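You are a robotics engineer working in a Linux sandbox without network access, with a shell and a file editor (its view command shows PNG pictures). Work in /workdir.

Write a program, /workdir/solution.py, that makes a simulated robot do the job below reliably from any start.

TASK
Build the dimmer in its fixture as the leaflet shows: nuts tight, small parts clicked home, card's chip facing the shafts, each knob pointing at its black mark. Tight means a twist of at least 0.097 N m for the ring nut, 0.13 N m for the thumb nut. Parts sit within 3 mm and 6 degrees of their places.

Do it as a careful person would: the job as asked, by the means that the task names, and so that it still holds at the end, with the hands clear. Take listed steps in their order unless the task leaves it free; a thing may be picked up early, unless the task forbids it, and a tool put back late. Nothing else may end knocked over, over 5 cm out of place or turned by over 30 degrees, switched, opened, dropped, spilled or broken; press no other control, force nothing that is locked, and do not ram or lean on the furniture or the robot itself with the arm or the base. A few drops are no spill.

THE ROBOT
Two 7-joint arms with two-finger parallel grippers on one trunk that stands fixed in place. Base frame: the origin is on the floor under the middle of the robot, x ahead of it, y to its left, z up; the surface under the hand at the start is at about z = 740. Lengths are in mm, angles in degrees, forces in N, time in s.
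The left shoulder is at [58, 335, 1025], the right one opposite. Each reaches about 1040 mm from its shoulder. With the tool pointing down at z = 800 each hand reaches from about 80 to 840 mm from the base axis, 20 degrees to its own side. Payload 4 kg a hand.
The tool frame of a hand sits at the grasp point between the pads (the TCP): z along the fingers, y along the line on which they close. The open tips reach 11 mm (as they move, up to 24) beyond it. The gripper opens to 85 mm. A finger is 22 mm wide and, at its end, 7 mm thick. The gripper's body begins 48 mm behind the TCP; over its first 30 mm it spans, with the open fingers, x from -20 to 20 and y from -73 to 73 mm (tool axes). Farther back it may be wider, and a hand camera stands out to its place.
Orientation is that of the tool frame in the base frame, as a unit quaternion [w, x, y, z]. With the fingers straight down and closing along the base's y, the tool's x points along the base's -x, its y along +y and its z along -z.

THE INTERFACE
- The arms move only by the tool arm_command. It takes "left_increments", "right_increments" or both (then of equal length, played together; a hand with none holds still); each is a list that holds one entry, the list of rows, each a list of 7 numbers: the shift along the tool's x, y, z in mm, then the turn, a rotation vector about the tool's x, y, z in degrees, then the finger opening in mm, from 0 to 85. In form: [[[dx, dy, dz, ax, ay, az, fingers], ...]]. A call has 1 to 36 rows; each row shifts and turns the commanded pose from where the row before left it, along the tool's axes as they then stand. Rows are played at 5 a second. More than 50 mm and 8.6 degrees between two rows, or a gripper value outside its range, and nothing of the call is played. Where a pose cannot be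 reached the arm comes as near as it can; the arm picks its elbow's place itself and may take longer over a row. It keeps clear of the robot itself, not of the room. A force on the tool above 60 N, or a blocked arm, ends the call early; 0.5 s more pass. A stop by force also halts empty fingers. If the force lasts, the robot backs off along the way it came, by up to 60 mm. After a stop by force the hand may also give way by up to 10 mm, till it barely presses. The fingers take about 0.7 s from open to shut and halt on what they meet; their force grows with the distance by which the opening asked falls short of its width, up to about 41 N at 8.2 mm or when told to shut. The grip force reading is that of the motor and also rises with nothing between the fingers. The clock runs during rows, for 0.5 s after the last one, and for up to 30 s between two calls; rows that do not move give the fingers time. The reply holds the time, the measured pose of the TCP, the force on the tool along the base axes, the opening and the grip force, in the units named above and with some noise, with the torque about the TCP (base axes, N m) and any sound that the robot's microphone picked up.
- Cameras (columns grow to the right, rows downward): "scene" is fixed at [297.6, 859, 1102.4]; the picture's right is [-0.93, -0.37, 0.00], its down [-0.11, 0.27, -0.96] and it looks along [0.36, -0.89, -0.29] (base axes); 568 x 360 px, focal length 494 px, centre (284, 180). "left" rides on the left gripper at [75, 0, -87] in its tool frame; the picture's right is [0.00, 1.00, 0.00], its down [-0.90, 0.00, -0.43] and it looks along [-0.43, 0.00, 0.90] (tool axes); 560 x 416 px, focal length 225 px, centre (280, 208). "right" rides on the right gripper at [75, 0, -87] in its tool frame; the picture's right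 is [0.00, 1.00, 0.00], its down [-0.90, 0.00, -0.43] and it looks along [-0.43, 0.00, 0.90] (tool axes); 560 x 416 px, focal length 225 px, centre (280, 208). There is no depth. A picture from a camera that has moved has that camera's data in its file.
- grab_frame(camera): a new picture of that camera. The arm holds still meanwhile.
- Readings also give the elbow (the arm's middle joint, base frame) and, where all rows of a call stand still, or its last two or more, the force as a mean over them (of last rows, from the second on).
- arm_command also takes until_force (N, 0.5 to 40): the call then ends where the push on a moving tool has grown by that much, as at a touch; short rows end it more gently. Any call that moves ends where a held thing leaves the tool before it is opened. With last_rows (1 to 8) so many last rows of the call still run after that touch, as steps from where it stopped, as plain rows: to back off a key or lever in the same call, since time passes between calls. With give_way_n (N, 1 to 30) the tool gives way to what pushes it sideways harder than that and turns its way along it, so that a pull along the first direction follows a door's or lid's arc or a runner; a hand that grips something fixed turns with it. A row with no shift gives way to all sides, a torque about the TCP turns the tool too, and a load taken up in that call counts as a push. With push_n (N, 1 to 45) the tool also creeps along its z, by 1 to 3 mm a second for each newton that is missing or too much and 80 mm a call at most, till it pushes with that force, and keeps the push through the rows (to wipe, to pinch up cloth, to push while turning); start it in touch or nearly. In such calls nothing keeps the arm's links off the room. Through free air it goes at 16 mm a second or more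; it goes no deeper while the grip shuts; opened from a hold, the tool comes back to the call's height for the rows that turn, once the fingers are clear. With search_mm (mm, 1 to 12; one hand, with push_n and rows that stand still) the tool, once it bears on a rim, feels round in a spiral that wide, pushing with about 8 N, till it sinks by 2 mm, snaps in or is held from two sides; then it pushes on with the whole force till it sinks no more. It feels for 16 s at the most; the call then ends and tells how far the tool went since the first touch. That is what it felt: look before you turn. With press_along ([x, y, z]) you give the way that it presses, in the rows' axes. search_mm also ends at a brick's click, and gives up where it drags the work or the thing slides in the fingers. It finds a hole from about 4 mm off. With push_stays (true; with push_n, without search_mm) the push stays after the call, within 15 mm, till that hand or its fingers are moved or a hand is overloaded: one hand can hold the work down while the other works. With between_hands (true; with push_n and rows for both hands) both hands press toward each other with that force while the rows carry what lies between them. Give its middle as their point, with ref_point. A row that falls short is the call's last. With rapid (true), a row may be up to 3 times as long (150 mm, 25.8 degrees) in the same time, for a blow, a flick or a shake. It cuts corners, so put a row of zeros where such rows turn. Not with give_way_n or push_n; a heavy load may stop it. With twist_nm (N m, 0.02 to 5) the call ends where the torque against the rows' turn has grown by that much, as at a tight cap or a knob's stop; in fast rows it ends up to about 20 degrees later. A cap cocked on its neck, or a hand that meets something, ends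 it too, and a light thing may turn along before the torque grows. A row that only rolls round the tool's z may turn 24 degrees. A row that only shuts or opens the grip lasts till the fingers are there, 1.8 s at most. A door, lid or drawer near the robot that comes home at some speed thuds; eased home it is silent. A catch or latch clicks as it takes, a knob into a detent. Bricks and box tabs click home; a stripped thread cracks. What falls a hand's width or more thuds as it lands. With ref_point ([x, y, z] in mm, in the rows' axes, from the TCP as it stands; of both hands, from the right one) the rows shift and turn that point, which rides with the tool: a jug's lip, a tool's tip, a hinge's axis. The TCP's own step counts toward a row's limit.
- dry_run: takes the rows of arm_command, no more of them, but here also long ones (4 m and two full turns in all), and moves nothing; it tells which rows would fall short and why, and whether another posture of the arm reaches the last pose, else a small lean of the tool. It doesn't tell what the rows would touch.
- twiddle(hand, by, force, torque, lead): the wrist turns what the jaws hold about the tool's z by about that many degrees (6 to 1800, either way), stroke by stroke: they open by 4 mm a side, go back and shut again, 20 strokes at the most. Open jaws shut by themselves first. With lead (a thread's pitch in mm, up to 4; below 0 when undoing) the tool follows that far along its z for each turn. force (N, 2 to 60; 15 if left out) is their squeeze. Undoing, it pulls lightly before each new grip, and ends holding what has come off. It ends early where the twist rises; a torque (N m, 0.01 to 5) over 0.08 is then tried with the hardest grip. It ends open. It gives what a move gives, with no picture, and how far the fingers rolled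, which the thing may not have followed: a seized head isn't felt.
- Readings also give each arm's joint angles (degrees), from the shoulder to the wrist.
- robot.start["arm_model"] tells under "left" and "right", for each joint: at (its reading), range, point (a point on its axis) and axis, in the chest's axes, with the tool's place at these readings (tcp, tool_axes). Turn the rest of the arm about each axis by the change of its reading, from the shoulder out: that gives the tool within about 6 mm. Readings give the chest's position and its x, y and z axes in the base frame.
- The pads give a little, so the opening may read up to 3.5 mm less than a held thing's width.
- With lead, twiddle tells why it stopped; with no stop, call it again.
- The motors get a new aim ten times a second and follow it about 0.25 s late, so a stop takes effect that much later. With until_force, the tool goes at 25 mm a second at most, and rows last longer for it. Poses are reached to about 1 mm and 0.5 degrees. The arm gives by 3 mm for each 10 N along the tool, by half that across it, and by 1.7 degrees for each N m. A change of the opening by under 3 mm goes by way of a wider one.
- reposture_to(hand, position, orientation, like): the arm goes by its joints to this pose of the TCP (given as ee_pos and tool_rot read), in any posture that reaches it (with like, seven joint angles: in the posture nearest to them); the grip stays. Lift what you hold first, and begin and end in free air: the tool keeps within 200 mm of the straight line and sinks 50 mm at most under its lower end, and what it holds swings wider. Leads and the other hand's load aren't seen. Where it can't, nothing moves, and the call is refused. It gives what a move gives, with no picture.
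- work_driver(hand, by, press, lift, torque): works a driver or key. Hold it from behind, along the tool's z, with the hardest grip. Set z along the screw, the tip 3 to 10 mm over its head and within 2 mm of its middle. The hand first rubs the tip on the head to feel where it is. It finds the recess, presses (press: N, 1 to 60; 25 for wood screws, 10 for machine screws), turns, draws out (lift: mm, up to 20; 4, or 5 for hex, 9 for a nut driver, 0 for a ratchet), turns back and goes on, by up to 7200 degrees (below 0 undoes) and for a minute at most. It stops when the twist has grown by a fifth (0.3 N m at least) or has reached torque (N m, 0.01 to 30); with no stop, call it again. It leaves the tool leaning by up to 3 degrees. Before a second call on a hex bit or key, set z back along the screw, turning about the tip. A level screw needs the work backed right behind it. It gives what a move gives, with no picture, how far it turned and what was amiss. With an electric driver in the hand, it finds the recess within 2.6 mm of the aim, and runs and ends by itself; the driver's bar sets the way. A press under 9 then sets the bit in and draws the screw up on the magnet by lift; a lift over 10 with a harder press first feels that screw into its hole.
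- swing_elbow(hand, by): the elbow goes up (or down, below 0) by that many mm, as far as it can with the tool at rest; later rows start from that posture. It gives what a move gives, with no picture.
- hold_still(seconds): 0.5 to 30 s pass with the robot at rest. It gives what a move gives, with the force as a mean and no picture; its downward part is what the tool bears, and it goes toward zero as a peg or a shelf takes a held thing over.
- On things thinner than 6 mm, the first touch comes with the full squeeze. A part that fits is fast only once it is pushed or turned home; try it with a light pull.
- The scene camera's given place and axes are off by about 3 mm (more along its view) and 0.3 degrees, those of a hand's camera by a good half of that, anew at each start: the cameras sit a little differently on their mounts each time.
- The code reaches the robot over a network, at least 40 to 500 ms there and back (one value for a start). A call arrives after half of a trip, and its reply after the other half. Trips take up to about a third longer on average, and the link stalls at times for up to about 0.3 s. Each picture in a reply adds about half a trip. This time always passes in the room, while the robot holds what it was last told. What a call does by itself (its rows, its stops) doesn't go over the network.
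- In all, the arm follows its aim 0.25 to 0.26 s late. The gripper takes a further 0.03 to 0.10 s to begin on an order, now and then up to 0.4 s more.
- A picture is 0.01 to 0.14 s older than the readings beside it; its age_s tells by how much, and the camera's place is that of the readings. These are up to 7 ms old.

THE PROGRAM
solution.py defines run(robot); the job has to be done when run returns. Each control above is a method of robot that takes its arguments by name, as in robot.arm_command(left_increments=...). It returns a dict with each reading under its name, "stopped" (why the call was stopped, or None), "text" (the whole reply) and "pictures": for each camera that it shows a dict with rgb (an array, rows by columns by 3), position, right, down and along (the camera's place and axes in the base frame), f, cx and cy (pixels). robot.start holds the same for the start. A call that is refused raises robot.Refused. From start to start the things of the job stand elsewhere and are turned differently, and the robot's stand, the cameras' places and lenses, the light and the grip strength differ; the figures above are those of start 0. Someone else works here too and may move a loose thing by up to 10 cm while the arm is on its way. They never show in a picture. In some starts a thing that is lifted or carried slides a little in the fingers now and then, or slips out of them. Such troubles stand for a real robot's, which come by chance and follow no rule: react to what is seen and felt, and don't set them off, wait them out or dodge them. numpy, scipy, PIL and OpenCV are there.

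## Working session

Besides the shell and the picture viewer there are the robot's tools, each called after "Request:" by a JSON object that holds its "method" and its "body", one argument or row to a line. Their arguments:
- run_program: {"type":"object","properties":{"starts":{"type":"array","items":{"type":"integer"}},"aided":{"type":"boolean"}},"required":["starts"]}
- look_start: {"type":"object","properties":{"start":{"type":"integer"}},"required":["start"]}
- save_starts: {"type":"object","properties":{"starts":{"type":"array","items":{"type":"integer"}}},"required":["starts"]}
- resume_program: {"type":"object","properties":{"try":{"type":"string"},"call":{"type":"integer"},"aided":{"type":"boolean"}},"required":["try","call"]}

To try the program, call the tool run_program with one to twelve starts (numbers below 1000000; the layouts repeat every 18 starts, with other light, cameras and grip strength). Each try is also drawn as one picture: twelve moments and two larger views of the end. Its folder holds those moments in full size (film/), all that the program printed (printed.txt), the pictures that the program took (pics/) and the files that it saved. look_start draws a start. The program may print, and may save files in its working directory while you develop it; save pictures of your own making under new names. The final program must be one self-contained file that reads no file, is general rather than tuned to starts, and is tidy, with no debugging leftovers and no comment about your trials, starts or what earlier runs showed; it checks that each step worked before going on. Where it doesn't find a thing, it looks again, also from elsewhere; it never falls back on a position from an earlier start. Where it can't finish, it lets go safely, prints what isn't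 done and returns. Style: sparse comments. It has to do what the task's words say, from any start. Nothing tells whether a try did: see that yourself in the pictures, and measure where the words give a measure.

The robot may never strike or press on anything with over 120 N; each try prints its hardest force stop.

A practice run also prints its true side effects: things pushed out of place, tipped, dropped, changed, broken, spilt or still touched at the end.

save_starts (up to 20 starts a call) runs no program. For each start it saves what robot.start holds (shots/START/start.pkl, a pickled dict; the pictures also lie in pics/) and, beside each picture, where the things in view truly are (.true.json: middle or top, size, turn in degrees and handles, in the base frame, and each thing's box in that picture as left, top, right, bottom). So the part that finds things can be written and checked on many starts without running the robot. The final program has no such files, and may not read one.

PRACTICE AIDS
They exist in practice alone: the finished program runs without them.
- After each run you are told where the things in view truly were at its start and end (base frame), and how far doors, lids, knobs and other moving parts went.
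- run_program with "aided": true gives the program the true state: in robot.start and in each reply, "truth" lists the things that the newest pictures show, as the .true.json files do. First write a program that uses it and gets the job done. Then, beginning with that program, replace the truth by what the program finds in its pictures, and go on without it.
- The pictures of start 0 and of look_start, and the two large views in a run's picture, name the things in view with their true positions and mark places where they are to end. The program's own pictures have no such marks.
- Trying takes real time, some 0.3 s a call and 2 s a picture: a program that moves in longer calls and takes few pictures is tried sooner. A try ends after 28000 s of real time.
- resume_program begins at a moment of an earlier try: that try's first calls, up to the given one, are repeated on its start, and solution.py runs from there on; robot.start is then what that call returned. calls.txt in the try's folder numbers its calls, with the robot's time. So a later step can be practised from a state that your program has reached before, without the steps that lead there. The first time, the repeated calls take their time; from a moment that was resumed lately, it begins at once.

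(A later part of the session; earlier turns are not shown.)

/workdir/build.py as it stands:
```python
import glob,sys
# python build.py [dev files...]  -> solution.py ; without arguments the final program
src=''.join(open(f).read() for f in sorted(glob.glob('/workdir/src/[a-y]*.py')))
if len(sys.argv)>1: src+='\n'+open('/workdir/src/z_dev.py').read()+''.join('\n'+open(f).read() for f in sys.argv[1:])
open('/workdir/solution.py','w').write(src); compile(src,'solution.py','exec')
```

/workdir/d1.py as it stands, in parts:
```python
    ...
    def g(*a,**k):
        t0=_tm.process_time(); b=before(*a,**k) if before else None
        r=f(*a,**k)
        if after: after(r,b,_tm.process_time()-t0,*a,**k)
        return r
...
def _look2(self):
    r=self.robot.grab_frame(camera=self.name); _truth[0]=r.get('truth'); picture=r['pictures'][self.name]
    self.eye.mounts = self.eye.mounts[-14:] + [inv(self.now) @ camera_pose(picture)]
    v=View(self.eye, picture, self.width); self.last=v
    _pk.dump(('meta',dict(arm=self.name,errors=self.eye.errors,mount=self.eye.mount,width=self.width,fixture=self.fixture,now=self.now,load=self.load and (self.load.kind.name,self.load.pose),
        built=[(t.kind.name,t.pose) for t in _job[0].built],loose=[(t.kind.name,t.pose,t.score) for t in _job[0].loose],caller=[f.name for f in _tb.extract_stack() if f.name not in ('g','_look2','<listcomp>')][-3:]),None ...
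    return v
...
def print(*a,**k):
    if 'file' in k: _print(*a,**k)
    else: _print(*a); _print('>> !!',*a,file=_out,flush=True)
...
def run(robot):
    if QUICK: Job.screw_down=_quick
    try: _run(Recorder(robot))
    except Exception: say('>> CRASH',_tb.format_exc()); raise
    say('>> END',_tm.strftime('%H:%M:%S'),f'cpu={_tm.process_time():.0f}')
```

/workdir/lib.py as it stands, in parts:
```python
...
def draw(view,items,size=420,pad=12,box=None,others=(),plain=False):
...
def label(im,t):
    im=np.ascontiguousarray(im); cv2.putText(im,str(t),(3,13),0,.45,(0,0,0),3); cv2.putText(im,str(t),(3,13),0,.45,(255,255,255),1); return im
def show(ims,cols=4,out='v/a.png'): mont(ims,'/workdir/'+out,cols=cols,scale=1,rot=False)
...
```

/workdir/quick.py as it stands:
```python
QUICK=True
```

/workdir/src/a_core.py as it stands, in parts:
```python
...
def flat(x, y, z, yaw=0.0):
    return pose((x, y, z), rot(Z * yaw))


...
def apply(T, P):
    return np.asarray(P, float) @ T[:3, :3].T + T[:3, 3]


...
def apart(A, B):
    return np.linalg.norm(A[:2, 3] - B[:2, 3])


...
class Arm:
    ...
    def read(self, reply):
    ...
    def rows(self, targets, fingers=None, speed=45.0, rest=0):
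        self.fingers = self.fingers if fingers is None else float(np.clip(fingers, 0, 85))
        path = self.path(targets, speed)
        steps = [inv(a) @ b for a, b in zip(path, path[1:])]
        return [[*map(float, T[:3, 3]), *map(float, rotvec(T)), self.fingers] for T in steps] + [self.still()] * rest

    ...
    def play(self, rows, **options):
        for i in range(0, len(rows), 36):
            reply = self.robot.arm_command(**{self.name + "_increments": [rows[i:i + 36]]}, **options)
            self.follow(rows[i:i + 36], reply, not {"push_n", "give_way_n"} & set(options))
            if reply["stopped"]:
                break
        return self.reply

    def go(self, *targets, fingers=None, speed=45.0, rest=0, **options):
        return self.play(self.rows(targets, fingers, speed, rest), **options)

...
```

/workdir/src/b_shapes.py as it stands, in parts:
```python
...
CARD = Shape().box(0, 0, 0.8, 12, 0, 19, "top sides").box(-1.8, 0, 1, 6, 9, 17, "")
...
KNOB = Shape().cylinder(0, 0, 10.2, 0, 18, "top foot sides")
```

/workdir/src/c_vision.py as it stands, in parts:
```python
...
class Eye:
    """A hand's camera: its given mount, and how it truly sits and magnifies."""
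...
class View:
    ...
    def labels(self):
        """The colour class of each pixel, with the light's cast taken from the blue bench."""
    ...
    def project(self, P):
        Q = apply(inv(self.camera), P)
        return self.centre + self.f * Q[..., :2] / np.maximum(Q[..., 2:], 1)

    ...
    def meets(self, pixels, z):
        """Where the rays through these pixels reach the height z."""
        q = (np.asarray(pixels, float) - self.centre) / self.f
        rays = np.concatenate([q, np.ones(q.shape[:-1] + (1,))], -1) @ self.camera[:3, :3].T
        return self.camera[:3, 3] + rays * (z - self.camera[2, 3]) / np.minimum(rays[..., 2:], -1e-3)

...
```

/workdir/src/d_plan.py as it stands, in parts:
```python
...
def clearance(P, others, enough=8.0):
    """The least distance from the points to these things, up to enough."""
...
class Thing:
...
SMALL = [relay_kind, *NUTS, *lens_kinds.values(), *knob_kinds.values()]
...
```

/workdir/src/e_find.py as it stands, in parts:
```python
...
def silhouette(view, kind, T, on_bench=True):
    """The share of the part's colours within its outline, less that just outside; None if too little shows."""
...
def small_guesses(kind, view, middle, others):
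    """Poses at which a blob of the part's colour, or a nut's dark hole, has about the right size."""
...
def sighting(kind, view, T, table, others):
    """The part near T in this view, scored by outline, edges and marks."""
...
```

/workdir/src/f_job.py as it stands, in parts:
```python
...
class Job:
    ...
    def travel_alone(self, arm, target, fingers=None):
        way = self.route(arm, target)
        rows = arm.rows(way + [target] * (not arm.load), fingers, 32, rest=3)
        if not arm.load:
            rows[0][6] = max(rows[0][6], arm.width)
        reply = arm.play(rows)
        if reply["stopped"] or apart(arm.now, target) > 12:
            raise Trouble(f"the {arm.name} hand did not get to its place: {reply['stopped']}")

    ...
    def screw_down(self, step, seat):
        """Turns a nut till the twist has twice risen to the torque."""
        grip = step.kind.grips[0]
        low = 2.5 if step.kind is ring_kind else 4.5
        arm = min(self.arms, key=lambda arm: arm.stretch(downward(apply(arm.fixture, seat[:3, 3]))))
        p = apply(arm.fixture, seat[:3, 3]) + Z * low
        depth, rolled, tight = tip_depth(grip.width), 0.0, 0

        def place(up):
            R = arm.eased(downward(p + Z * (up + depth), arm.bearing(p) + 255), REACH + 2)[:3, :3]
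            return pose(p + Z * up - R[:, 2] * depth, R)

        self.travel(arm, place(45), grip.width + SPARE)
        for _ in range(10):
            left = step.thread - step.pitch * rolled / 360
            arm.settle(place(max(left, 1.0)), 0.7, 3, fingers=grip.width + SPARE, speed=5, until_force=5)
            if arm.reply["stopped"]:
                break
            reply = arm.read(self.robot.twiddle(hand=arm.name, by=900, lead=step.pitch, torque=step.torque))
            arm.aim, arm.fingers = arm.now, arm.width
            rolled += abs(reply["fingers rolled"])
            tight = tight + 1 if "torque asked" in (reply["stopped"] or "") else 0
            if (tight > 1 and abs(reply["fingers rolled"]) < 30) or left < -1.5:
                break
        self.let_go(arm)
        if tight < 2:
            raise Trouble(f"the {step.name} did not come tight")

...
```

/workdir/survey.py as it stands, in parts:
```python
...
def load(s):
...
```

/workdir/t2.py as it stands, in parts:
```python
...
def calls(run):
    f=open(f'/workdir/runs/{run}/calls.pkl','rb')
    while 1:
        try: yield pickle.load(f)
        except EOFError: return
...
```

Request:
{"method": "run_program", "body": {
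  "starts": [12,0,9],
  "aided": true
}}

```text
start 12: the program crashed; ended at 1 s after 1 calls; force stops 0; side effects: none; picture: runs/014_start12/film.png
truly, at the start (base frame, mm): dimmer board middle [742.0, 259.0, 764.0], turned -90.0 degrees; dimmer cover middle [725.0, -58.0, 755.0], turned -105.0 degrees; blue relay middle [466.0, -266.0, 749.0], turned -36.0 degrees; red driver card middle [614.0, -185.0, 753.0], turned -90.0 degrees; ceramic fuse middle [614.0, -275.0, 755.0], turned -90.0 degrees; ring nut middle [594.0, 382.0, 744.0], turned -144.0 degrees; red knob middle [656.0, 254.0, 749.0], turned 162.0 degrees; red lamp lens middle [519.0, -282.0, 749.0], turned 134.0 degrees; ring nut middle [597.0, 274.0, 744.0], turned -61.0 degrees; yellow knob middle [731.0, 398.0, 749.0], turned 144.0 degrees; yellow lamp lens middle [673.0, -232.0, 749.0], turned -4.0 degrees; ring nut middle [568.0, 325.0, 744.0], turned -76.0 degrees; green knob middle [751.0, 117.0, 749.0], turned -156.0 degrees; green lamp lens middle [516.0, 121.0, 749.0], turned 127.0 degrees; ring nut middle [445.0, 123.0, 744.0], turned 101.0 degrees; blue knob middle [641.0, 338.0, 749.0], turned -132.0 degrees
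truly, at the end (base frame, mm): dimmer board middle [742.0, 259.0, 764.0], turned -90.0 degrees; dimmer cover middle [725.0, -58.0, 755.0], turned -105.0 degrees; blue relay middle [466.0, -266.0, 749.0], turned -36.0 degrees; red driver card middle [614.0, -185.0, 753.0], turned -90.0 degrees; ceramic fuse middle [614.0, -275.0, 755.0], turned -90.0 degrees; ring nut middle [594.0, 382.0, 744.0], turned -144.0 degrees; red knob middle [656.0, 254.0, 749.0], turned 162.0 degrees; red lamp lens middle [519.0, -282.0, 749.0], turned 134.0 degrees; ring nut middle [597.0, 274.0, 744.0], turned -61.0 degrees; yellow knob middle [731.0, 398.0, 749.0], turned 144.0 degrees; yellow lamp lens middle [673.0, -232.0, 749.0], turned -4.0 degrees; ring nut middle [568.0, 325.0, 744.0], turned -76.0 degrees; green knob middle [751.0, 117.0, 749.0], turned -156.0 degrees; green lamp lens middle [516.0, 121.0, 749.0], turned 127.0 degrees; ring nut middle [445.0, 123.0, 744.0], turned 101.0 degrees; blue knob middle [641.0, 338.0, 749.0], turned -132.0 degrees
Traceback (most recent call last):
  File "solution.py", line 1464, in run
    try: _run(Recorder(robot))
         ~~~~^^^^^^^^^^^^^^^^^
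  File "solution.py", line 1361, in run
    job.find_fixture()
    ~~~~~~~~~~~~~~~~^^
  File "solution.py", line 1071, in find_fixture
    if all(self.calibrate(arm, T) for arm in self.arms):
       ~~~^^^^^^^^^^^^^^^^^^^^^^^^^^^^^^^^^^^^^^^^^^^^^
  File "solution.py", line 1071, in <genexpr>
    if all(self.calibrate(arm, T) for arm in self.arms):
           ~~~~~~~~~~~~~~^^^^^^^^
  File "solution.py", line 1424, in g
    r=f(*a,**k)
  File "solution.py", line 1082, in calibrate
    self.travel(arm, self.station(arm, *station))
    ~~~~~~~~~~~^^^^^^^^^^^^^^^^^^^^^^^^^^^^^^^^^^
  File "solution.py", line 1043, in travel
    self.travel_alone(other, self.station(other, *PARK))
    ~~~~~~~~~~~~~~~~~^^^^^^^^^^^^^^^^^^^^^^^^^^^^^^^^^^^
  File "solution.py", line 1051, in travel_alone
    reply = arm.play(rows)
  File "solution.py", line 202, in play
    reply = self.robot.arm_command(**{self.name + "_increments": [rows[i:i + 36]]}, **options)
  File "solution.py", line 1388, in call
    try: r = getattr(s.robot, name)(**kw)
             ~~~~~~~~~~~~~~~~~~~~~~^^^^^^
Refused: 85.4 is not a number from 0 to 85

start 0: the program crashed; ended at 1 s after 1 calls; force stops 0; side effects: none; picture: runs/014_start0/film.png
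truly, at the start (base frame, mm): dimmer board middle [781.0, 231.0, 764.0], turned 49.0 degrees; dimmer cover middle [766.0, -4.0, 755.0], turned 91.0 degrees; blue relay middle [829.0, -111.0, 749.0], turned 87.0 degrees; red driver card middle [664.0, -235.0, 753.0], turned -90.0 degrees; ceramic fuse middle [664.0, -325.0, 755.0], turned -90.0 degrees; ring nut middle [669.0, 379.0, 744.0], turned -116.0 degrees; red knob middle [565.0, 186.0, 749.0], turned -22.0 degrees; red lamp lens middle [605.0, -415.0, 749.0], turned -179.0 degrees; ring nut middle [525.0, 273.0, 744.0], turned -61.0 degrees; yellow knob middle [848.0, 357.0, 749.0], turned 140.0 degrees; yellow lamp lens middle [535.0, 22.0, 749.0], turned -60.0 degrees; ring nut middle [510.0, 131.0, 744.0], turned -62.0 degrees; green knob middle [666.0, 192.0, 749.0], turned 24.0 degrees; green lamp lens middle [631.0, 128.0, 755.0], turned 157.0 degrees; ring nut middle [509.0, 62.0, 744.0], turned -36.0 degrees; blue knob middle [610.0, 200.0, 749.0], turned 20.0 degrees
truly, at the end (base frame, mm): dimmer board middle [781.0, 231.0, 764.0], turned 49.0 degrees; dimmer cover middle [766.0, -4.0, 755.0], turned 91.0 degrees; blue relay middle [829.0, -111.0, 749.0], turned 87.0 degrees; red driver card middle [664.0, -235.0, 753.0], turned -90.0 degrees; ceramic fuse middle [664.0, -325.0, 755.0], turned -90.0 degrees; ring nut middle [669.0, 379.0, 744.0], turned -116.0 degrees; red knob middle [565.0, 186.0, 749.0], turned -22.0 degrees; red lamp lens middle [605.0, -415.0, 749.0], turned -179.0 degrees; ring nut middle [525.0, 273.0, 744.0], turned -61.0 degrees; yellow knob middle [848.0, 357.0, 749.0], turned 140.0 degrees; yellow lamp lens middle [535.0, 22.0, 749.0], turned -60.0 degrees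; ring nut middle [510.0, 131.0, 744.0], turned -62.0 degrees; green knob middle [666.0, 192.0, 749.0], turned 24.0 degrees; green lamp lens middle [631.0, 128.0, 755.0], turned 157.0 degrees; ring nut middle [509.0, 62.0, 744.0], turned -36.0 degrees; blue knob middle [610.0, 200.0, 749.0], turned 20.0 degrees
Traceback (most recent call last):
  File "solution.py", line 1464, in run
    try: _run(Recorder(robot))
         ~~~~^^^^^^^^^^^^^^^^^
  File "solution.py", line 1361, in run
    job.find_fixture()
    ~~~~~~~~~~~~~~~~^^
  File "solution.py", line 1071, in find_fixture
    if all(self.calibrate(arm, T) for arm in self.arms):
       ~~~^^^^^^^^^^^^^^^^^^^^^^^^^^^^^^^^^^^^^^^^^^^^^
  File "solution.py", line 1071, in <genexpr>
    if all(self.calibrate(arm, T) for arm in self.arms):
           ~~~~~~~~~~~~~~^^^^^^^^
  File "solution.py", line 1424, in g
    r=f(*a,**k)
  File "solution.py", line 1082, in calibrate
    self.travel(arm, self.station(arm, *station))
    ~~~~~~~~~~~^^^^^^^^^^^^^^^^^^^^^^^^^^^^^^^^^^
  File "solution.py", line 1043, in travel
    self.travel_alone(other, self.station(other, *PARK))
    ~~~~~~~~~~~~~~~~~^^^^^^^^^^^^^^^^^^^^^^^^^^^^^^^^^^^
  File "solution.py", line 1051, in travel_alone
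    reply = arm.play(rows)
  File "solution.py", line 202, in play
    reply = self.robot.arm_command(**{self.name + "_increments": [rows[i:i + 36]]}, **options)
  File "solution.py", line 1388, in call
    try: r = getattr(s.robot, name)(**kw)
             ~~~~~~~~~~~~~~~~~~~~~~^^^^^^
Refused: 85.4 is not a number from 0 to 85

start 9: the program crashed; ended at 1 s after 1 calls; force stops 0; side effects: none; picture: runs/014_start9/film.png
truly, at the start (base frame, mm): dimmer board middle [784.0, 286.0, 764.0], turned 37.0 degrees; dimmer cover middle [756.0, 56.0, 755.0], turned -72.0 degrees; blue relay middle [427.0, -27.0, 749.0], turned 80.0 degrees; red driver card middle [614.0, -235.0, 753.0], turned -90.0 degrees; ceramic fuse middle [614.0, -325.0, 755.0], turned -90.0 degrees; ring nut middle [482.0, 321.0, 744.0], turned 43.0 degrees; red knob middle [622.0, 185.0, 749.0], turned 19.0 degrees; red lamp lens middle [575.0, -322.0, 753.0], turned 65.0 degrees; ring nut middle [538.0, 208.0, 744.0], turned -118.0 degrees; yellow knob middle [664.0, 329.0, 749.0], turned -83.0 degrees; yellow lamp lens middle [673.0, -159.0, 749.0], turned 107.0 degrees; ring nut middle [556.0, 302.0, 744.0], turned -167.0 degrees; green knob middle [560.0, 162.0, 749.0], turned -154.0 degrees; green lamp lens middle [460.0, 6.0, 749.0], turned -56.0 degrees; ring nut middle [512.0, 145.0, 744.0], turned -34.0 degrees; blue knob middle [498.0, 252.0, 749.0], turned -107.0 degrees
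truly, at the end (base frame, mm): dimmer board middle [784.0, 286.0, 764.0], turned 37.0 degrees; dimmer cover middle [756.0, 56.0, 755.0], turned -72.0 degrees; blue relay middle [427.0, -27.0, 749.0], turned 80.0 degrees; red driver card middle [614.0, -235.0, 753.0], turned -90.0 degrees; ceramic fuse middle [614.0, -325.0, 755.0], turned -90.0 degrees; ring nut middle [482.0, 321.0, 744.0], turned 43.0 degrees; red knob middle [622.0, 185.0, 749.0], turned 19.0 degrees; red lamp lens middle [575.0, -322.0, 753.0], turned 65.0 degrees; ring nut middle [538.0, 208.0, 744.0], turned -118.0 degrees; yellow knob middle [664.0, 329.0, 749.0], turned -83.0 degrees; yellow lamp lens middle [673.0, -159.0, 749.0], turned 107.0 degrees; ring nut middle [556.0, 302.0, 744.0], turned -167.0 degrees; green knob middle [560.0, 162.0, 749.0], turned -154.0 degrees; green lamp lens middle [460.0, 6.0, 749.0], turned -56.0 degrees; ring nut middle [512.0, 145.0, 744.0], turned -34.0 degrees; blue knob middle [498.0, 252.0, 749.0], turned -107.0 degrees
Traceback (most recent call last):
  File "solution.py", line 1464, in run
    try: _run(Recorder(robot))
         ~~~~^^^^^^^^^^^^^^^^^
  File "solution.py", line 1361, in run
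    job.find_fixture()
    ~~~~~~~~~~~~~~~~^^
  File "solution.py", line 1071, in find_fixture
    if all(self.calibrate(arm, T) for arm in self.arms):
       ~~~^^^^^^^^^^^^^^^^^^^^^^^^^^^^^^^^^^^^^^^^^^^^^
  File "solution.py", line 1071, in <genexpr>
    if all(self.calibrate(arm, T) for arm in self.arms):
           ~~~~~~~~~~~~~~^^^^^^^^
  File "solution.py", line 1424, in g
    r=f(*a,**k)
  File "solution.py", line 1082, in calibrate
    self.travel(arm, self.station(arm, *station))
    ~~~~~~~~~~~^^^^^^^^^^^^^^^^^^^^^^^^^^^^^^^^^^
  File "solution.py", line 1043, in travel
    self.travel_alone(other, self.station(other, *PARK))
    ~~~~~~~~~~~~~~~~~^^^^^^^^^^^^^^^^^^^^^^^^^^^^^^^^^^^
  File "solution.py", line 1051, in travel_alone
    reply = arm.play(rows)
  File "solution.py", line 202, in play
    reply = self.robot.arm_command(**{self.name + "_increments": [rows[i:i + 36]]}, **options)
  File "solution.py", line 1388, in call
    try: r = getattr(s.robot, name)(**kw)
             ~~~~~~~~~~~~~~~~~~~~~~^^^^^^
Refused: 85.1 is not a number from 0 to 85
```

```bash
cd /workdir && rm -rf runs/014* && python - <<'E'
p='/workdir/src/f_job.py'; s=open(p).read()
s=s.replace('''        rows = arm.rows(way + [target] * (not arm.load), fingers, 32, rest=3)
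        if not arm.load:
            rows[0][6] = max(rows[0][6], arm.width)
        reply = arm.play(rows)
''','''        reply = arm.go(*way, *[target] * (not arm.load), fingers=fingers, speed=32, rest=3)
''')
s=s.replace("arm.aim, arm.fingers = arm.now, arm.width","arm.aim, arm.fingers = arm.now, min(arm.width, 85)")
open(p,'w').write(s)
E
sed -i "s/say('>> CRASH',_tb.format_exc()); raise/say('>> CRASH',_tb.format_exc())/" d1.py; python build.py d1.py quick.py
cat > lg.sh <<'E'
#!/bin/bash
# lg.sh RUN [pattern]
grep -h -E "^>>|^Trace|^  File|Error" /workdir/runs/$1/out.txt | grep -E "${2:-.}" | sed -e 's/^>> //' -e 's/  */ /g' -e 's/\[ /[/g' -e 's/ \]/]/g' | cut -c1-${3:-220}
E
chmod +x lg.sh
```

```text
(no output)
```

Request:
{"method": "run_program", "body": {
  "starts": [0],
  "aided": true
}}

```text
start 0: the program ran to its end; ended at 1378 s after 533 calls; force stops 0; side effects: none; picture: runs/015_start0/film.png
truly, at the start (base frame, mm): dimmer board middle [781.0, 231.0, 764.0], turned 49.0 degrees; dimmer cover middle [766.0, -4.0, 755.0], turned 91.0 degrees; blue relay middle [829.0, -111.0, 749.0], turned 87.0 degrees; red driver card middle [664.0, -235.0, 753.0], turned -90.0 degrees; ceramic fuse middle [664.0, -325.0, 755.0], turned -90.0 degrees; ring nut middle [669.0, 379.0, 744.0], turned -116.0 degrees; red knob middle [565.0, 186.0, 749.0], turned -22.0 degrees; red lamp lens middle [605.0, -415.0, 749.0], turned -179.0 degrees; ring nut middle [525.0, 273.0, 744.0], turned -61.0 degrees; yellow knob middle [848.0, 357.0, 749.0], turned 140.0 degrees; yellow lamp lens middle [535.0, 22.0, 749.0], turned -60.0 degrees; ring nut middle [510.0, 131.0, 744.0], turned -62.0 degrees; green knob middle [666.0, 192.0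, 749.0], turned 24.0 degrees; green lamp lens middle [631.0, 128.0, 755.0], turned 157.0 degrees; ring nut middle [509.0, 62.0, 744.0], turned -36.0 degrees; blue knob middle [610.0, 200.0, 749.0], turned 20.0 degrees
truly, at the end (base frame, mm): dimmer board middle [640.0, -10.0, 784.0], turned -90.0 degrees; dimmer cover middle [640.0, -10.0, 769.0], turned -90.0 degrees; ring nut middle [630.0, -70.0, 794.0], turned -118.0 degrees; red knob middle [631.0, 50.0, 808.0], turned -98.0 degrees; red lamp lens middle [658.0, 50.0, 787.0], turned -179.0 degrees; ring nut middle [630.0, -30.0, 794.0], turned -62.0 degrees; yellow knob middle [848.0, 357.0, 749.0], turned 140.0 degrees; yellow lamp lens middle [658.0, 10.0, 787.0], turned -60.0 degrees; ring nut middle [630.0, 10.0, 794.0], turned -62.0 degrees; green knob middle [666.0, 192.0, 749.0], turned 24.0 degrees; blue knob middle [610.0, 200.0, 749.0], turned 20.0 degrees; thumb nut middle [640.0, -110.0, 795.0], turned 162.0 degrees; thumb nut middle [640.0, 90.0, 795.0], turned -114.0 degrees; lead box middle [565.0, -525.0, 760.0], turned -2.0 degrees; blue lid middle [655.0, 535.0, 757.0], turned -90.0 degrees; potentiometer box middle [555.0, -620.0, 765.0], turned 3.0 degrees
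green lens: the green lens could not be picked up
red knob: the red knob did not go home
red knob: no red knob was found
red knob: no red knob was found
red knob: no red knob was found
gave up on the red knob; not done: red knob, yellow knob, green knob, blue knob
```

```bash
cd /workdir && ./lg.sh 015_start0 | grep -v -E "^(base|taken)" | cut -c1-170 | head -150
```

```text
cal left True [639.33 -9.99 739.83 0.02 0.06 -0.01] [1.4 -0.63 -0.12 -0.2 0. 0.15 0.47]
cal right True [640.02 -9.4 739.62 0.04 0.06 -0.2] [2. 0.12 -3.05 0.08 -0.09 0.08 0.39]
==== board t= 47.9 call 18 21:10:50 cpu=5
survey board 7s [('tray', 639, -279, 80), ('cover', 766, -3, 69), ('board', 779, 230, 75), ('yellow lens', 534, 21, 100), ('thumb nut', 589, 311, 94), ('yellow knob', 847
hover left board 0.4s [-0.19 -0.47 0. 0.04] s=0.73 TRUE d=[1. -0.2 -0.2] yaw=-0 tilt=0
take left board [779.99 231.21 739.72] w=16.5 cost=1.0 lean=5 yaw=229 stretch=713
inhand [-0.3 0.09 0.16] [-0.01 -0.58 0.06] sup 0.68 168 TRUE d=[0.4 -0.2 -0.3] yaw=-0 tilt=1
press board True [0.68 -0.43 -0.01] 3s
check [-0.32 -0.18 -0.26] sup 0.72 226 TRUE d=[0.7 -0.4 -0.3] yaw=0 tilt=0
==== relay t= 106.2 call 41 21:12:13 cpu=13
STOP plan (np.float64(4.038663599757302), 'right', array([-79.63, -99.72, -0.16, -0.02, -0.06, 0.01]))
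hover right relay 0.7s [-1.09 -0.2 -0. 7.06] s=0.95 TRUE d=[0.8 -1.1 0.3] yaw=178 tilt=0
take right relay [828.2 -109.94 739.72] w=19 cost=4.0 lean=20 yaw=179 stretch=695
hover right relay 0.6s [0.91 1.38 0.24 0.22] s=0.88 TRUE d=[0. -0.5 0.3] yaw=179 tilt=0
take right relay [560.96 -107.47 739.72] w=19 cost=0.0 lean=0 yaw=180 stretch=551
inhand [0.03 0.04 -0.] [-0. 0.03 0.22] sup 0.56 30 TRUE d=[0.4 -0.8 0.9] yaw=180 tilt=3
press relay True [-0.19 -0.09 -0.51] 5s
check [0. 0. 0.] sup 0.49 45 TRUE d=[0.2 -0.1 0.9] yaw=179 tilt=1
==== card t= 171.0 call 73 21:13:48 cpu=17
hover right card 0.4s [0.12 0.39 -0. 0.2] s=1.00 TRUE d=[0.1 -1. -0.2] yaw=-0 tilt=0
take right card [664.93 -234.03 743.72] w=3.6 cost=0.0 lean=0 yaw=270 stretch=615
inhand [-0.81 -0.6 0.] [-0. 0.04 1.25] sup 0.60 48 TRUE d=[-0.2 -1.3 -0.2] yaw=1 tilt=2
press card True [-1.92 -0.11 -0.18] 6s
check [0. 0. 0.] sup 0.35 48 TRUE d=[-1.5 -1. -0.1] yaw=1 tilt=0
==== fuse t= 205.7 call 92 21:14:43 cpu=18
hover right fuse 0.4s [-0.2 -0.33 0. -0.25] s=1.00 TRUE d=[-0.3 -0.6 -0.] yaw=0 tilt=9
take right fuse [664.26 -324.37 755.02] w=32 cost=2.0 lean=10 yaw=180 stretch=663
inhand [0. 0. 0.] [0. -0. 0.] sup 0.00 0 TRUE d=[0.7 -0.3 -0.1] yaw=0 tilt=9
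press fuse True [0.03 -1.1 -1.16] 5s
check [0. 0. -0.] sup 0.00 0 TRUE d=[0.5 -1.3 -0.1] yaw=0 tilt=9
==== cover t= 239.4 call 110 21:15:47 cpu=19
STOP plan (np.float64(8.721782273426077), 'right', array([-99.63, -99.72, -0.18, -0.02, -0.06, 0.01]))
hover right cover 0.6s [-0.01 -0.54 0. -0.45] s=0.81 TRUE d=[-0.1 -1.1 0.3] yaw=0 tilt=0
take right cover [766.14 -2.9 739.72] w=58 cost=6.4 lean=30 yaw=91 stretch=728
hover right cover 0.6s [0.29 1.54 -0. 0.03] s=0.81 TRUE d=[-0.3 -0.8 0.5] yaw=0 tilt=0
take right cover [540.35 -107.24 739.48] w=58 cost=0.0 lean=0 yaw=270 stretch=532
inhand [0.2 -0.16 0.] [-0. 0.55 -0.04] sup 0.67 179 TRUE d=[0. -0.9 0.8] yaw=0 tilt=0
press cover True [-0.54 -0.81 1.37] 7s
check [-0.44 -0.52 -0.01] sup 0.80 294 TRUE d=[0.4 -1.1 0.4] yaw=0 tilt=0
==== left thumb nut t= 302.3 call 140 21:17:31 cpu=23
hover left thumb nut 0.9s [-0.35 -0.17 0. 0.] s=0.93 TRUE d=[0.6 -0.3 0.3] yaw=0 tilt=0
take left thumb nut [502.42 230.26 739.72] w=17.6 cost=0.0 lean=0 yaw=120 stretch=457
inhand [-0.1 0.16 -0.] [0. -0. -0.] sup 0.85 41 TRUE d=[-50.8 219.8 -66.7] yaw=0 tilt=0
press left thumb nut True [0.14 -0.1 4.36] 3s
check [0. 0. -0.] sup 0.33 56 TRUE d=[-50.1 220.7 -43.9] yaw=0 tilt=0
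==== right thumb nut t= 335.5 call 157 21:18:21 cpu=25
hover left thumb nut 0.7s [-0.13 0.23 0. 0.] s=0.87 TRUE d=[0.1 -0.4 0.3] yaw=0 tilt=0
take left thumb nut [588.91 311.4 739.72] w=17.6 cost=1.0 lean=5 yaw=105 stretch=524
inhand [0.07 0.22 0.01] [0. -0. 0.] sup 0.85 41 TRUE d=[0.4 0.1 -0.3] yaw=0 tilt=1
press right thumb nut True [0. 0.16 4.52] 6s
check [0. -0. -0.] sup 0.36 56 TRUE d=[0.8 0.3 5.2] yaw=0 tilt=0
==== ring nut of the red channel t= 371.9 call 176 21:19:17 cpu=27
hover left ring nut 0.4s [-0.28 0.1 -0. 0.] s=0.70 TRUE d=[0.8 0.1 -0.2] yaw=0 tilt=0
take left ring nut [508.17 61.93 739.72] w=14.6 cost=0.0 lean=0 yaw=135 stretch=525
inhand [-0.4 0.3 0.] [-0. 0. 0.] sup 0.79 52 TRUE d=[1.2 -0.9 1.] yaw=0 tilt=1
press ring nut of the red channel True [0.43 -0.35 4.86] 21s
check [0. 0. 0.] sup 0.36 66 TRUE d=[1.5 -0.7 5.6] yaw=0 tilt=0
==== ring nut of the yellow channel t= 422.5 call 194 21:21:13 cpu=33
hover left ring nut 0.9s [-0.22 0.26 -0. -0.] s=0.72 TRUE d=[0.4 0.1 -0.2] yaw=0 tilt=0
take left ring nut [509.48 130.85 739.72] w=14.6 cost=0.0 lean=0 yaw=135 stretch=494
inhand [-0.63 0.33 -0.] [-0. 0. -0.] sup 0.81 47 TRUE d=[0.6 -0.2 1.1] yaw=0 tilt=1
press ring nut of the yellow channel True [-0.3 0.57 4.68] 21s
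check [-0. 0. 0.] sup 0.49 65 TRUE d=[0.9 -0.2 5.7] yaw=0 tilt=0
==== ring nut of the green channel t= 475.4 call 213 21:23:16 cpu=39
hover left ring nut 0.3s [-0.12 0.12 0. -0.] s=0.73 TRUE d=[1.3 -0.9 -0.2] yaw=0 tilt=0
take left ring nut [523.65 273.89 739.72] w=14.6 cost=0.0 lean=0 yaw=135 stretch=470
inhand [-0.34 0.4 0.] [-0. 0. 0.] sup 0.80 54 TRUE d=[1. -0.8 0.6] yaw=0 tilt=1
press ring nut of the green channel True [-0.23 0.64 5.49] 4s
check [0. 0. -0.] sup 0.41 65 TRUE d=[0.8 -0.2 5.7] yaw=0 tilt=0
==== ring nut of the blue channel t= 507.8 call 230 21:24:10 cpu=42
hover left ring nut 0.3s [0.05 0.07 0. 0.] s=0.62 TRUE d=[0.8 -0.5 -0.2] yaw=0 tilt=0
take left ring nut [668.07 379.53 739.72] w=14.6 cost=0.0 lean=0 yaw=135 stretch=612
inhand [0.03 0.37 0.] [-0. -0. 0.] sup 0.72 47 TRUE d=[0.9 -0.7 0.3] yaw=0 tilt=0
press ring nut of the blue channel True [-0.2 1.21 5.] 19s
check [0. -0. 0.] sup 0.48 65 TRUE d=[0.6 1.1 5.7] yaw=0 tilt=0
==== red lens t= 555.6 call 247 21:25:48 cpu=46
hover right red lens 0.2s [0.86 0.15 0. 0.] s=0.93 TRUE d=[0.1 -0.8 0.4] yaw=0 tilt=0
take right red lens [604.93 -414.16 739.72] w=12 cost=0.0 lean=0 yaw=270 stretch=554
inhand [-1.8 -0.17 -0.] [0. -0. -0.] sup 0.67 24 TRUE d=[0.3 0.6 1.7] yaw=0 tilt=3
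press red lens True [-0.94 0.26 -1.01] 2s
check [0. 0. -0.] sup 0.29 39 TRUE d=[-1.4 0.7 0.5] yaw=0 tilt=0
==== yellow lens t= 592.0 call 263 21:26:39 cpu=49
hover left yellow lens 0.4s [-0.18 0.75 -0. 0.] s=0.88 TRUE d=[1.2 -0.4 0.4] yaw=0 tilt=0
take left yellow lens [533.79 22.43 739.72] w=12 cost=0.0 lean=0 yaw=150 stretch=568
inhand [0.04 0.05 0.] [-0. -0. 0.] sup 0.63 24 TRUE d=[0.8 -0.9 0.] yaw=0 tilt=0
press yellow lens True [0.78 -0.63 3.9] 2s
check [0. -0. 0.] sup 0.56 40 TRUE d=[1.4 -0.9 0.3] yaw=0 tilt=0
==== green lens t= 629.9 call 280 21:27:28 cpu=55
hover left green lens 0.6s None
survey green lens 4s [('tray', 639, -279, 78), ('yellow knob', 846, 356, 94), ('blue knob', 608, 199, 92), ('green knob', 665, 191, 89), ('red knob', 564, 185, 87), ('gre
hover left green lens 0.6s None
survey green lens 5s [('tray', 639, -279, 78), ('yellow knob', 846, 356, 94), ('blue knob', 608, 200, 89), ('green lens', 630, 128, 89), ('green knob', 665, 192, 87), ('r
hover left green lens 0.8s None
survey green lens 5s [('tray', 639, -279, 78), ('yellow knob', 846, 356, 94), ('blue knob', 608, 199, 90), ('green knob', 664, 192, 90), ('green lens', 630, 127, 87), ('r
hover left green lens 0.7s None
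survey green lens 5s [('tray', 639, -279, 78), ('yellow knob', 847, 356, 94), ('green lens', 630, 127, 89), ('blue knob', 608, 200, 88), ('green knob', 664, 192, 88), ('b
hover left green lens 0.8s None
survey green lens 5s [('tray', 639, -279, 78), ('yellow knob', 847, 356, 94), ('green knob', 664, 192, 91), ('green lens', 630, 127, 91), ('blue knob', 608, 199, 90), ('b
hover left green lens 0.7s None
survey green lens 5s [('tray', 639, -279, 79), ('yellow knob', 847, 356, 94), ('blue knob', 608, 200, 92), ('green knob', 664, 191, 88), ('red knob', 565, 186, 87), ('blu
hover left green lens 0.9s None
survey green lens 4s [('tray', 639, -279, 78), ('yellow knob', 847, 357, 94), ('green knob', 664, 191, 89), ('green lens', 630, 127, 87), ('red knob', 565, 186, 87), ('bl
hover left green lens 0.8s None
!! green lens: the green lens could not be picked up
==== green lens t= 869.1 call 347 21:32:43 cpu=124
survey green lens 4s [('tray', 639, -279, 79), ('yellow knob', 847, 356, 94), ('blue knob', 608, 199, 90), ('green knob', 664, 192, 89), ('red knob', 565, 186, 87), ('gre
hover left green lens 0.5s None
survey green lens 3s [('tray', 639, -279, 75), ('yellow knob', 846, 356, 94), ('green knob', 664, 191, 91), ('blue knob', 608, 200, 90), ('green lens', 630, 127, 86), ('b
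hover left green lens 0.9s None
survey green lens 3s [('tray', 639, -279, 77), ('yellow knob', 847, 356, 93), ('green knob', 665, 191, 90), ('blue knob', 608, 199, 90), ('green lens', 630, 127, 90), ('r
hover left green lens 0.8s None
survey green lens 3s [('tray', 639, -279, 79), ('yellow knob', 847, 357, 94), ('green knob', 664, 191, 90), ('red knob', 565, 185, 88), ('blue knob', 608, 200, 87), ('blu
hover left green lens 0.9s None
survey green lens 3s [('tray', 639, -279, 79), ('yellow knob', 846, 356, 93), ('blue knob', 608, 199, 92), ('green knob', 664, 191, 90), ('green lens', 630, 127, 89), ('r
hover left green lens 0.5s None
survey green lens 3s [('tray', 639, -279, 79), ('yellow knob', 846, 356, 94), ('blue knob', 608, 199, 92), ('red knob', 565, 186, 87), ('green knob', 665, 192, 86), ('blu
hover left green lens 0.6s None
survey green lens 4s [('tray', 639, -279, 78), ('yellow knob', 847, 357, 94), ('blue knob', 608, 200, 90), ('green lens', 630, 127, 88), ('red knob', 565, 185, 86), ('gre
hover left green lens 1.5s [-0.22 1.37 -0. -0.] s=0.66 TRUE d=[0.6 -0.9 0.3] yaw=0 tilt=0
take left green lens [630.38 128.93 745.83] w=12 cost=0.0 lean=0 yaw=90 stretch=608
inhand [1.26 0.1 0.] [0. 0. 0.] sup 0.65 25 TRUE d=[0.3 -0.1 -0.1] yaw=0 tilt=1
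press green lens True [0.12 0.45 0.32] 2s
check [-0. -0. 0.] sup 0.60 39 TRUE d=[0.4 -0.2 0.3] yaw=0 tilt=0
==== blue lens t= 1102.6 call 424 21:38:07 cpu=174
hover right blue lens 0.3s [0.28 -0.36 -0. -0.] s=0.90 TRUE d=[-0. -0.3 0.4] yaw=0 tilt=0
take right blue lens [487.04 -303.7 739.72] w=12 cost=0.0 lean=0 yaw=270 stretch=432
inhand [-0.77 -0. -0.] [0. 0. -0.] sup 0.68 24 TRUE d=[-0.3 -0.6 0.6] yaw=0 tilt=0
press blue lens True [-0.7 -1.05 -0.13] 5s
check [0. 0. -0.] sup 0.64 40 TRUE d=[-0.6 -1.1 0.6] yaw=0 tilt=0
==== red knob t= 1144.1 call 443 21:39:10 cpu=179
hover left red knob 0.7s [0.75 -0.16 -0. -0.72] s=0.91 TRUE d=[0.5 0.3 0.3] yaw=-1 tilt=0
take left red knob [564.6 185.77 739.72] w=20.4 cost=0.0 lean=0 yaw=249 stretch=528
inhand [-0.3 0.25 0.] [-0.02 0.02 -7.39] sup 0.62 45 TRUE d=[0.2 0.3 0.7] yaw=-7 tilt=2
press red knob False [0.87 -0.07 3.26] 5s
inhand [-0.19 0.07 0.] [0. -0. 1.32] sup 0.66 45 TRUE d=[0.3 -0.5 0.4] yaw=-6 tilt=2
press red knob False [0.83 -0.22 2.96] 6s
inhand [0.05 -0.09 0.] [-0. 0. -0.59] sup 0.59 45 TRUE d=[0.7 0.1 0.8] yaw=-7 tilt=1
press red knob False [0.79 0.15 2.86] 6s
!! red knob: the red knob did not go home
==== red knob t= 1210.8 call 478 21:41:24 cpu=180
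!! red knob: no red knob was found
==== red knob t= 1260.8 call 496 21:42:34 cpu=190
!! red knob: no red knob was found
==== red knob t= 1314.4 call 514 21:43:56 cpu=201
!! red knob: no red knob was found
!! gave up on the red knob; not done: red knob, yellow knob, green knob, blue knob
END 21:45:34 cpu=212
```

View /workdir/runs/015_start0/film.png

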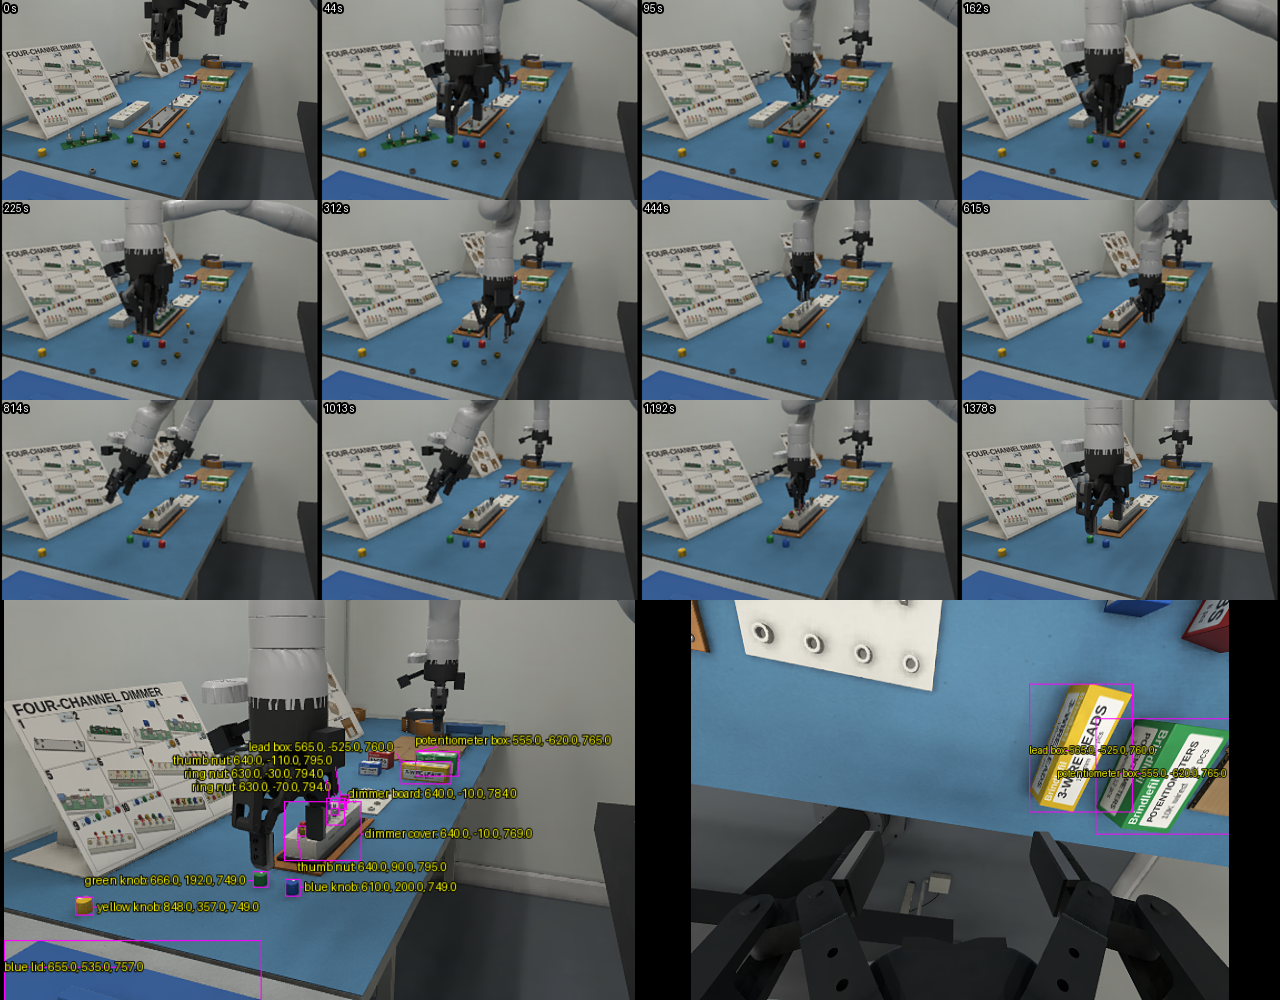

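```bash
cd /workdir
cat > rp.py <<'E'
from lib import *
KN={k.name:k for k in (fixture_kind,tray_kind,cover_kind,board_kind,card_kind,fuse_kind,*SMALL)}
def tname(n): return n.replace(' lamp','').replace('blue relay','relay').replace('dimmer ','').replace('red driver ','').replace('ceramic ','')
def calls(run):
    f=open(f'/workdir/runs/{run}/calls.pkl','rb')
    while 1:
        try: yield pickle.load(f)
        except (EOFError,pickle.UnpicklingError): return
def pics(run,want=lambda i,m:True):
    i=-1; n=-1
    for name,kw,r in calls(run):
        if name=='meta':
            if want(i,kw):
                p=dict(last['pictures'][kw['arm']]); p['rgb']=cv2.imdecode(p['rgb'],1)[...,::-1]
                e=Eye.__new__(Eye); e.mounts=[kw['mount']]; e.errors=kw['errors']
                v=View(e,p,kw['width']); v.i=i; v.n=n; v.meta=kw; v.truth=last.get('truth') or []; v.F=kw['fixture']; v.caller=kw['caller']; v.run=run
                if v.F is not None:
                    v.built=[Thing(KN[k],v.F@T) for k,T in kw['built']]; v.loose=[Thing(KN[k],T,s) for k,T,s in kw['loose']]
                    v.large=v.built+[t for t in v.loose if t.kind.shape.radius>50]
                v.load=kw['load'] and Thing(KN[kw['load'][0]],v.tool@kw['load'][1])
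                yield v
        else:
            n+=1
            if name=='grab_frame': i+=1; last=r
def true(v,kind,near):
    L=[t for t in v.truth if tname(t['name'])==kind.name]
    return min(L,key=lambda t:np.linalg.norm(near-t['centre']),default=None)
PAL=np.array([(255,0,255),(255,255,255),(0,0,0),(90,90,90),(0,0,255),(0,128,255),(0,255,255),(0,200,0),(255,0,0),(200,150,100)],np.uint8)
def labs(v,u,r=30,size=200):
    x,y=np.maximum(np.asarray(u).astype(int)-r,0); return cv2.resize(PAL[v.labels[y:y+2*r,x:x+2*r]],(size,size),interpolation=0)
def crop(v,u,r=30,size=200,items=None):
    return draw(v,items or [(KNOB,flat(0,0,0))],size,box=(*(u-r),*(u+r)),plain=not items)
E
cat > t17.py <<'E'
from rp import *
ims=[]; k=0
for v in pics('015_start0',lambda i,m:'look_closely' in m['caller'] or 'insert' in m['caller']):
    if 'insert' in v.caller:
        if v.load.kind.shape in (KNOB,CARD) and len([1 for _ in ims])<30:
            u=v.project(apply(v.load.pose,Z*12)); ims.append(label(crop(v,u,36,250,[tuple(v.load)]),v.i)); ims.append(crop(v,u,36,250))
        continue
    p=v.meets(v.project(apply(v.tool,Z*70)),745)
    th=min([t for t in v.loose if t.kind in SMALL],key=lambda t:apart(t.pose,v.tool))
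    if th.kind is ring_kind or th.kind.name=='green lens' and (k:=k+1)<2:
        u=v.project(th.at+Z*8); G=[g for g in small_guesses(th.kind,v,v.F[:3,3],v.large) if apart(g,th.pose)<15]
        print(v.i,th.kind.name,[(round(float(silhouette(v,th.kind,g,False) or -1),2),round(float(silhouette(v,th.kind,g,True) or -1),2),g[:3,3]-th.at,[clearance(apply(g,[Z*4]),[o]) for o in v.large][:3],sighting(th.kind,v,g,740,v.large).score) for g in G])
        if th.kind is not ring_kind or len(ims)<5: ims+=[label(crop(v,u,36,250,[tuple(th)]),v.i),labs(v,u,36,250)]
show(ims[:15],5)
E
python t17.py; ./lg.sh 015_start0 "base|====" | head -12; grep -A14 "^>> inhand \[-0.4 " runs/015_start0/out.txt | cut -c1-200
```

```text
30 green lens []
44 ring nut [(0.73, 0.73, array([-0.6 , -0.14,  0.11]), [8.0, 8.0, 8.0], np.float64(0.7376237623762376)), (0.73, 0.73, array([-0.88,  0.12,  0.11]), [8.0, 8.0, 8.0], np.float64(0.7376237623762376)), (0.14, 0.14, array([ 4.74, -6.33,  0.11]), [8.0, 8.0, 8.0], np.float64(0.04298390155693712))]
48 ring nut [(0.76, 0.76, array([-0.51,  0.17,  0.11]), [8.0, 8.0, 8.0], np.float64(0.7621359223300971)), (0.76, 0.76, array([-0.93,  0.18,  0.11]), [8.0, 8.0, 8.0], np.float64(0.7621359223300971)), (0.1, 0.1, array([ 4.48, -6.7 ,  0.11]), [8.0, 8.0, 8.0], np.float64(0.03760675663973503))]
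52 ring nut [(0.77, 0.77, array([-0.55, -0.01,  0.11]), [8.0, 8.0, 8.0], np.float64(0.765)), (0.77, 0.77, array([-0.65,  0.18,  0.11]), [8.0, 8.0, 8.0], np.float64(0.765))]
56 ring nut [(0.64, 0.64, array([-0.62,  0.01,  0.11]), [8.0, 8.0, 8.0], np.float64(0.6494962884411453))]
==== board t= 47.9 call 18 21:10:50 cpu=5
base [0.27 -0.42 0.01]
==== relay t= 106.2 call 41 21:12:13 cpu=13
base [0.5 -0.42 -0.2]
==== card t= 171.0 call 73 21:13:48 cpu=17
base [0.45 0.48 -0.22]
==== fuse t= 205.7 call 92 21:14:43 cpu=18
base [-0.34 0.82 -0.12]
==== cover t= 239.4 call 110 21:15:47 cpu=19
base [0. 0. -0.]
==== left thumb nut t= 302.3 call 140 21:17:31 cpu=23
base [-0.31 0.31 -0.01]
>> inhand [-0.4  0.3  0. ] [-0.  0.  0.] sup 0.79 52  TRUE d=[ 1.2 -0.9  1. ] yaw=0 tilt=1
>> base [ 0.01 -0.3  -0.07]
   #187 arm l5 t=394.6 [629.2, 49.6, 838.2] F[0.6, -1.3, -0.1] w14.9 g40.4
   #188 arm l4 t=396.1 [630.6, 49.9, 838.0] F[-0.2, 0.4, 0.2] w14.9 g40.8
   #189 arm l4 t=397.5 [630.4, 49.8, 838.1] F[-0.3, -0.8, 0.1] w14.9 g40.7
   #190 arm l21 until_force=4 t=401.4 [630.7, 49.1, 818.8] F[-1.3, -1.2, 0.8] w14.9 g40.9 STOP row 16: force [line]
   #191 arm l3 push_n=9 press_along=[-0.0033769962138830954, -0.0029328651952325933, 0.9999899970491295] search_mm=2 t=418.6 [630.3, 49.4, 815.1] F[1.1, 1.4, 8.1] w14.9 g41.1 | the left tool went sinc
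>> press ring nut of the red channel True [ 0.43 -0.35  4.86] 21s
   #192 arm l2 t=420.3 [630.3, 49.4, 815.1] F[0.8, -0.9, 0.5] w19.4 g0.2
   #193 arm l8 t=422.5 [627.2, 50.2, 854.5] F[0.1, -0.7, 0.3] w19.4 g0.0
   #194 gra camera=left pic47
>> check [0. 0. 0.] sup 0.36 66  TRUE d=[ 1.5 -0.7  5.6] yaw=0 tilt=0
>> ==== ring nut of the yellow channel t= 422.5 call 194 21:21:13 cpu=33
   #195 arm l13 t=431.0 [509.8, 131.0, 819.1] F[-0.3, -0.1, -0.6] w38.7 g0.0
   #196 gra camera=left pic48
```

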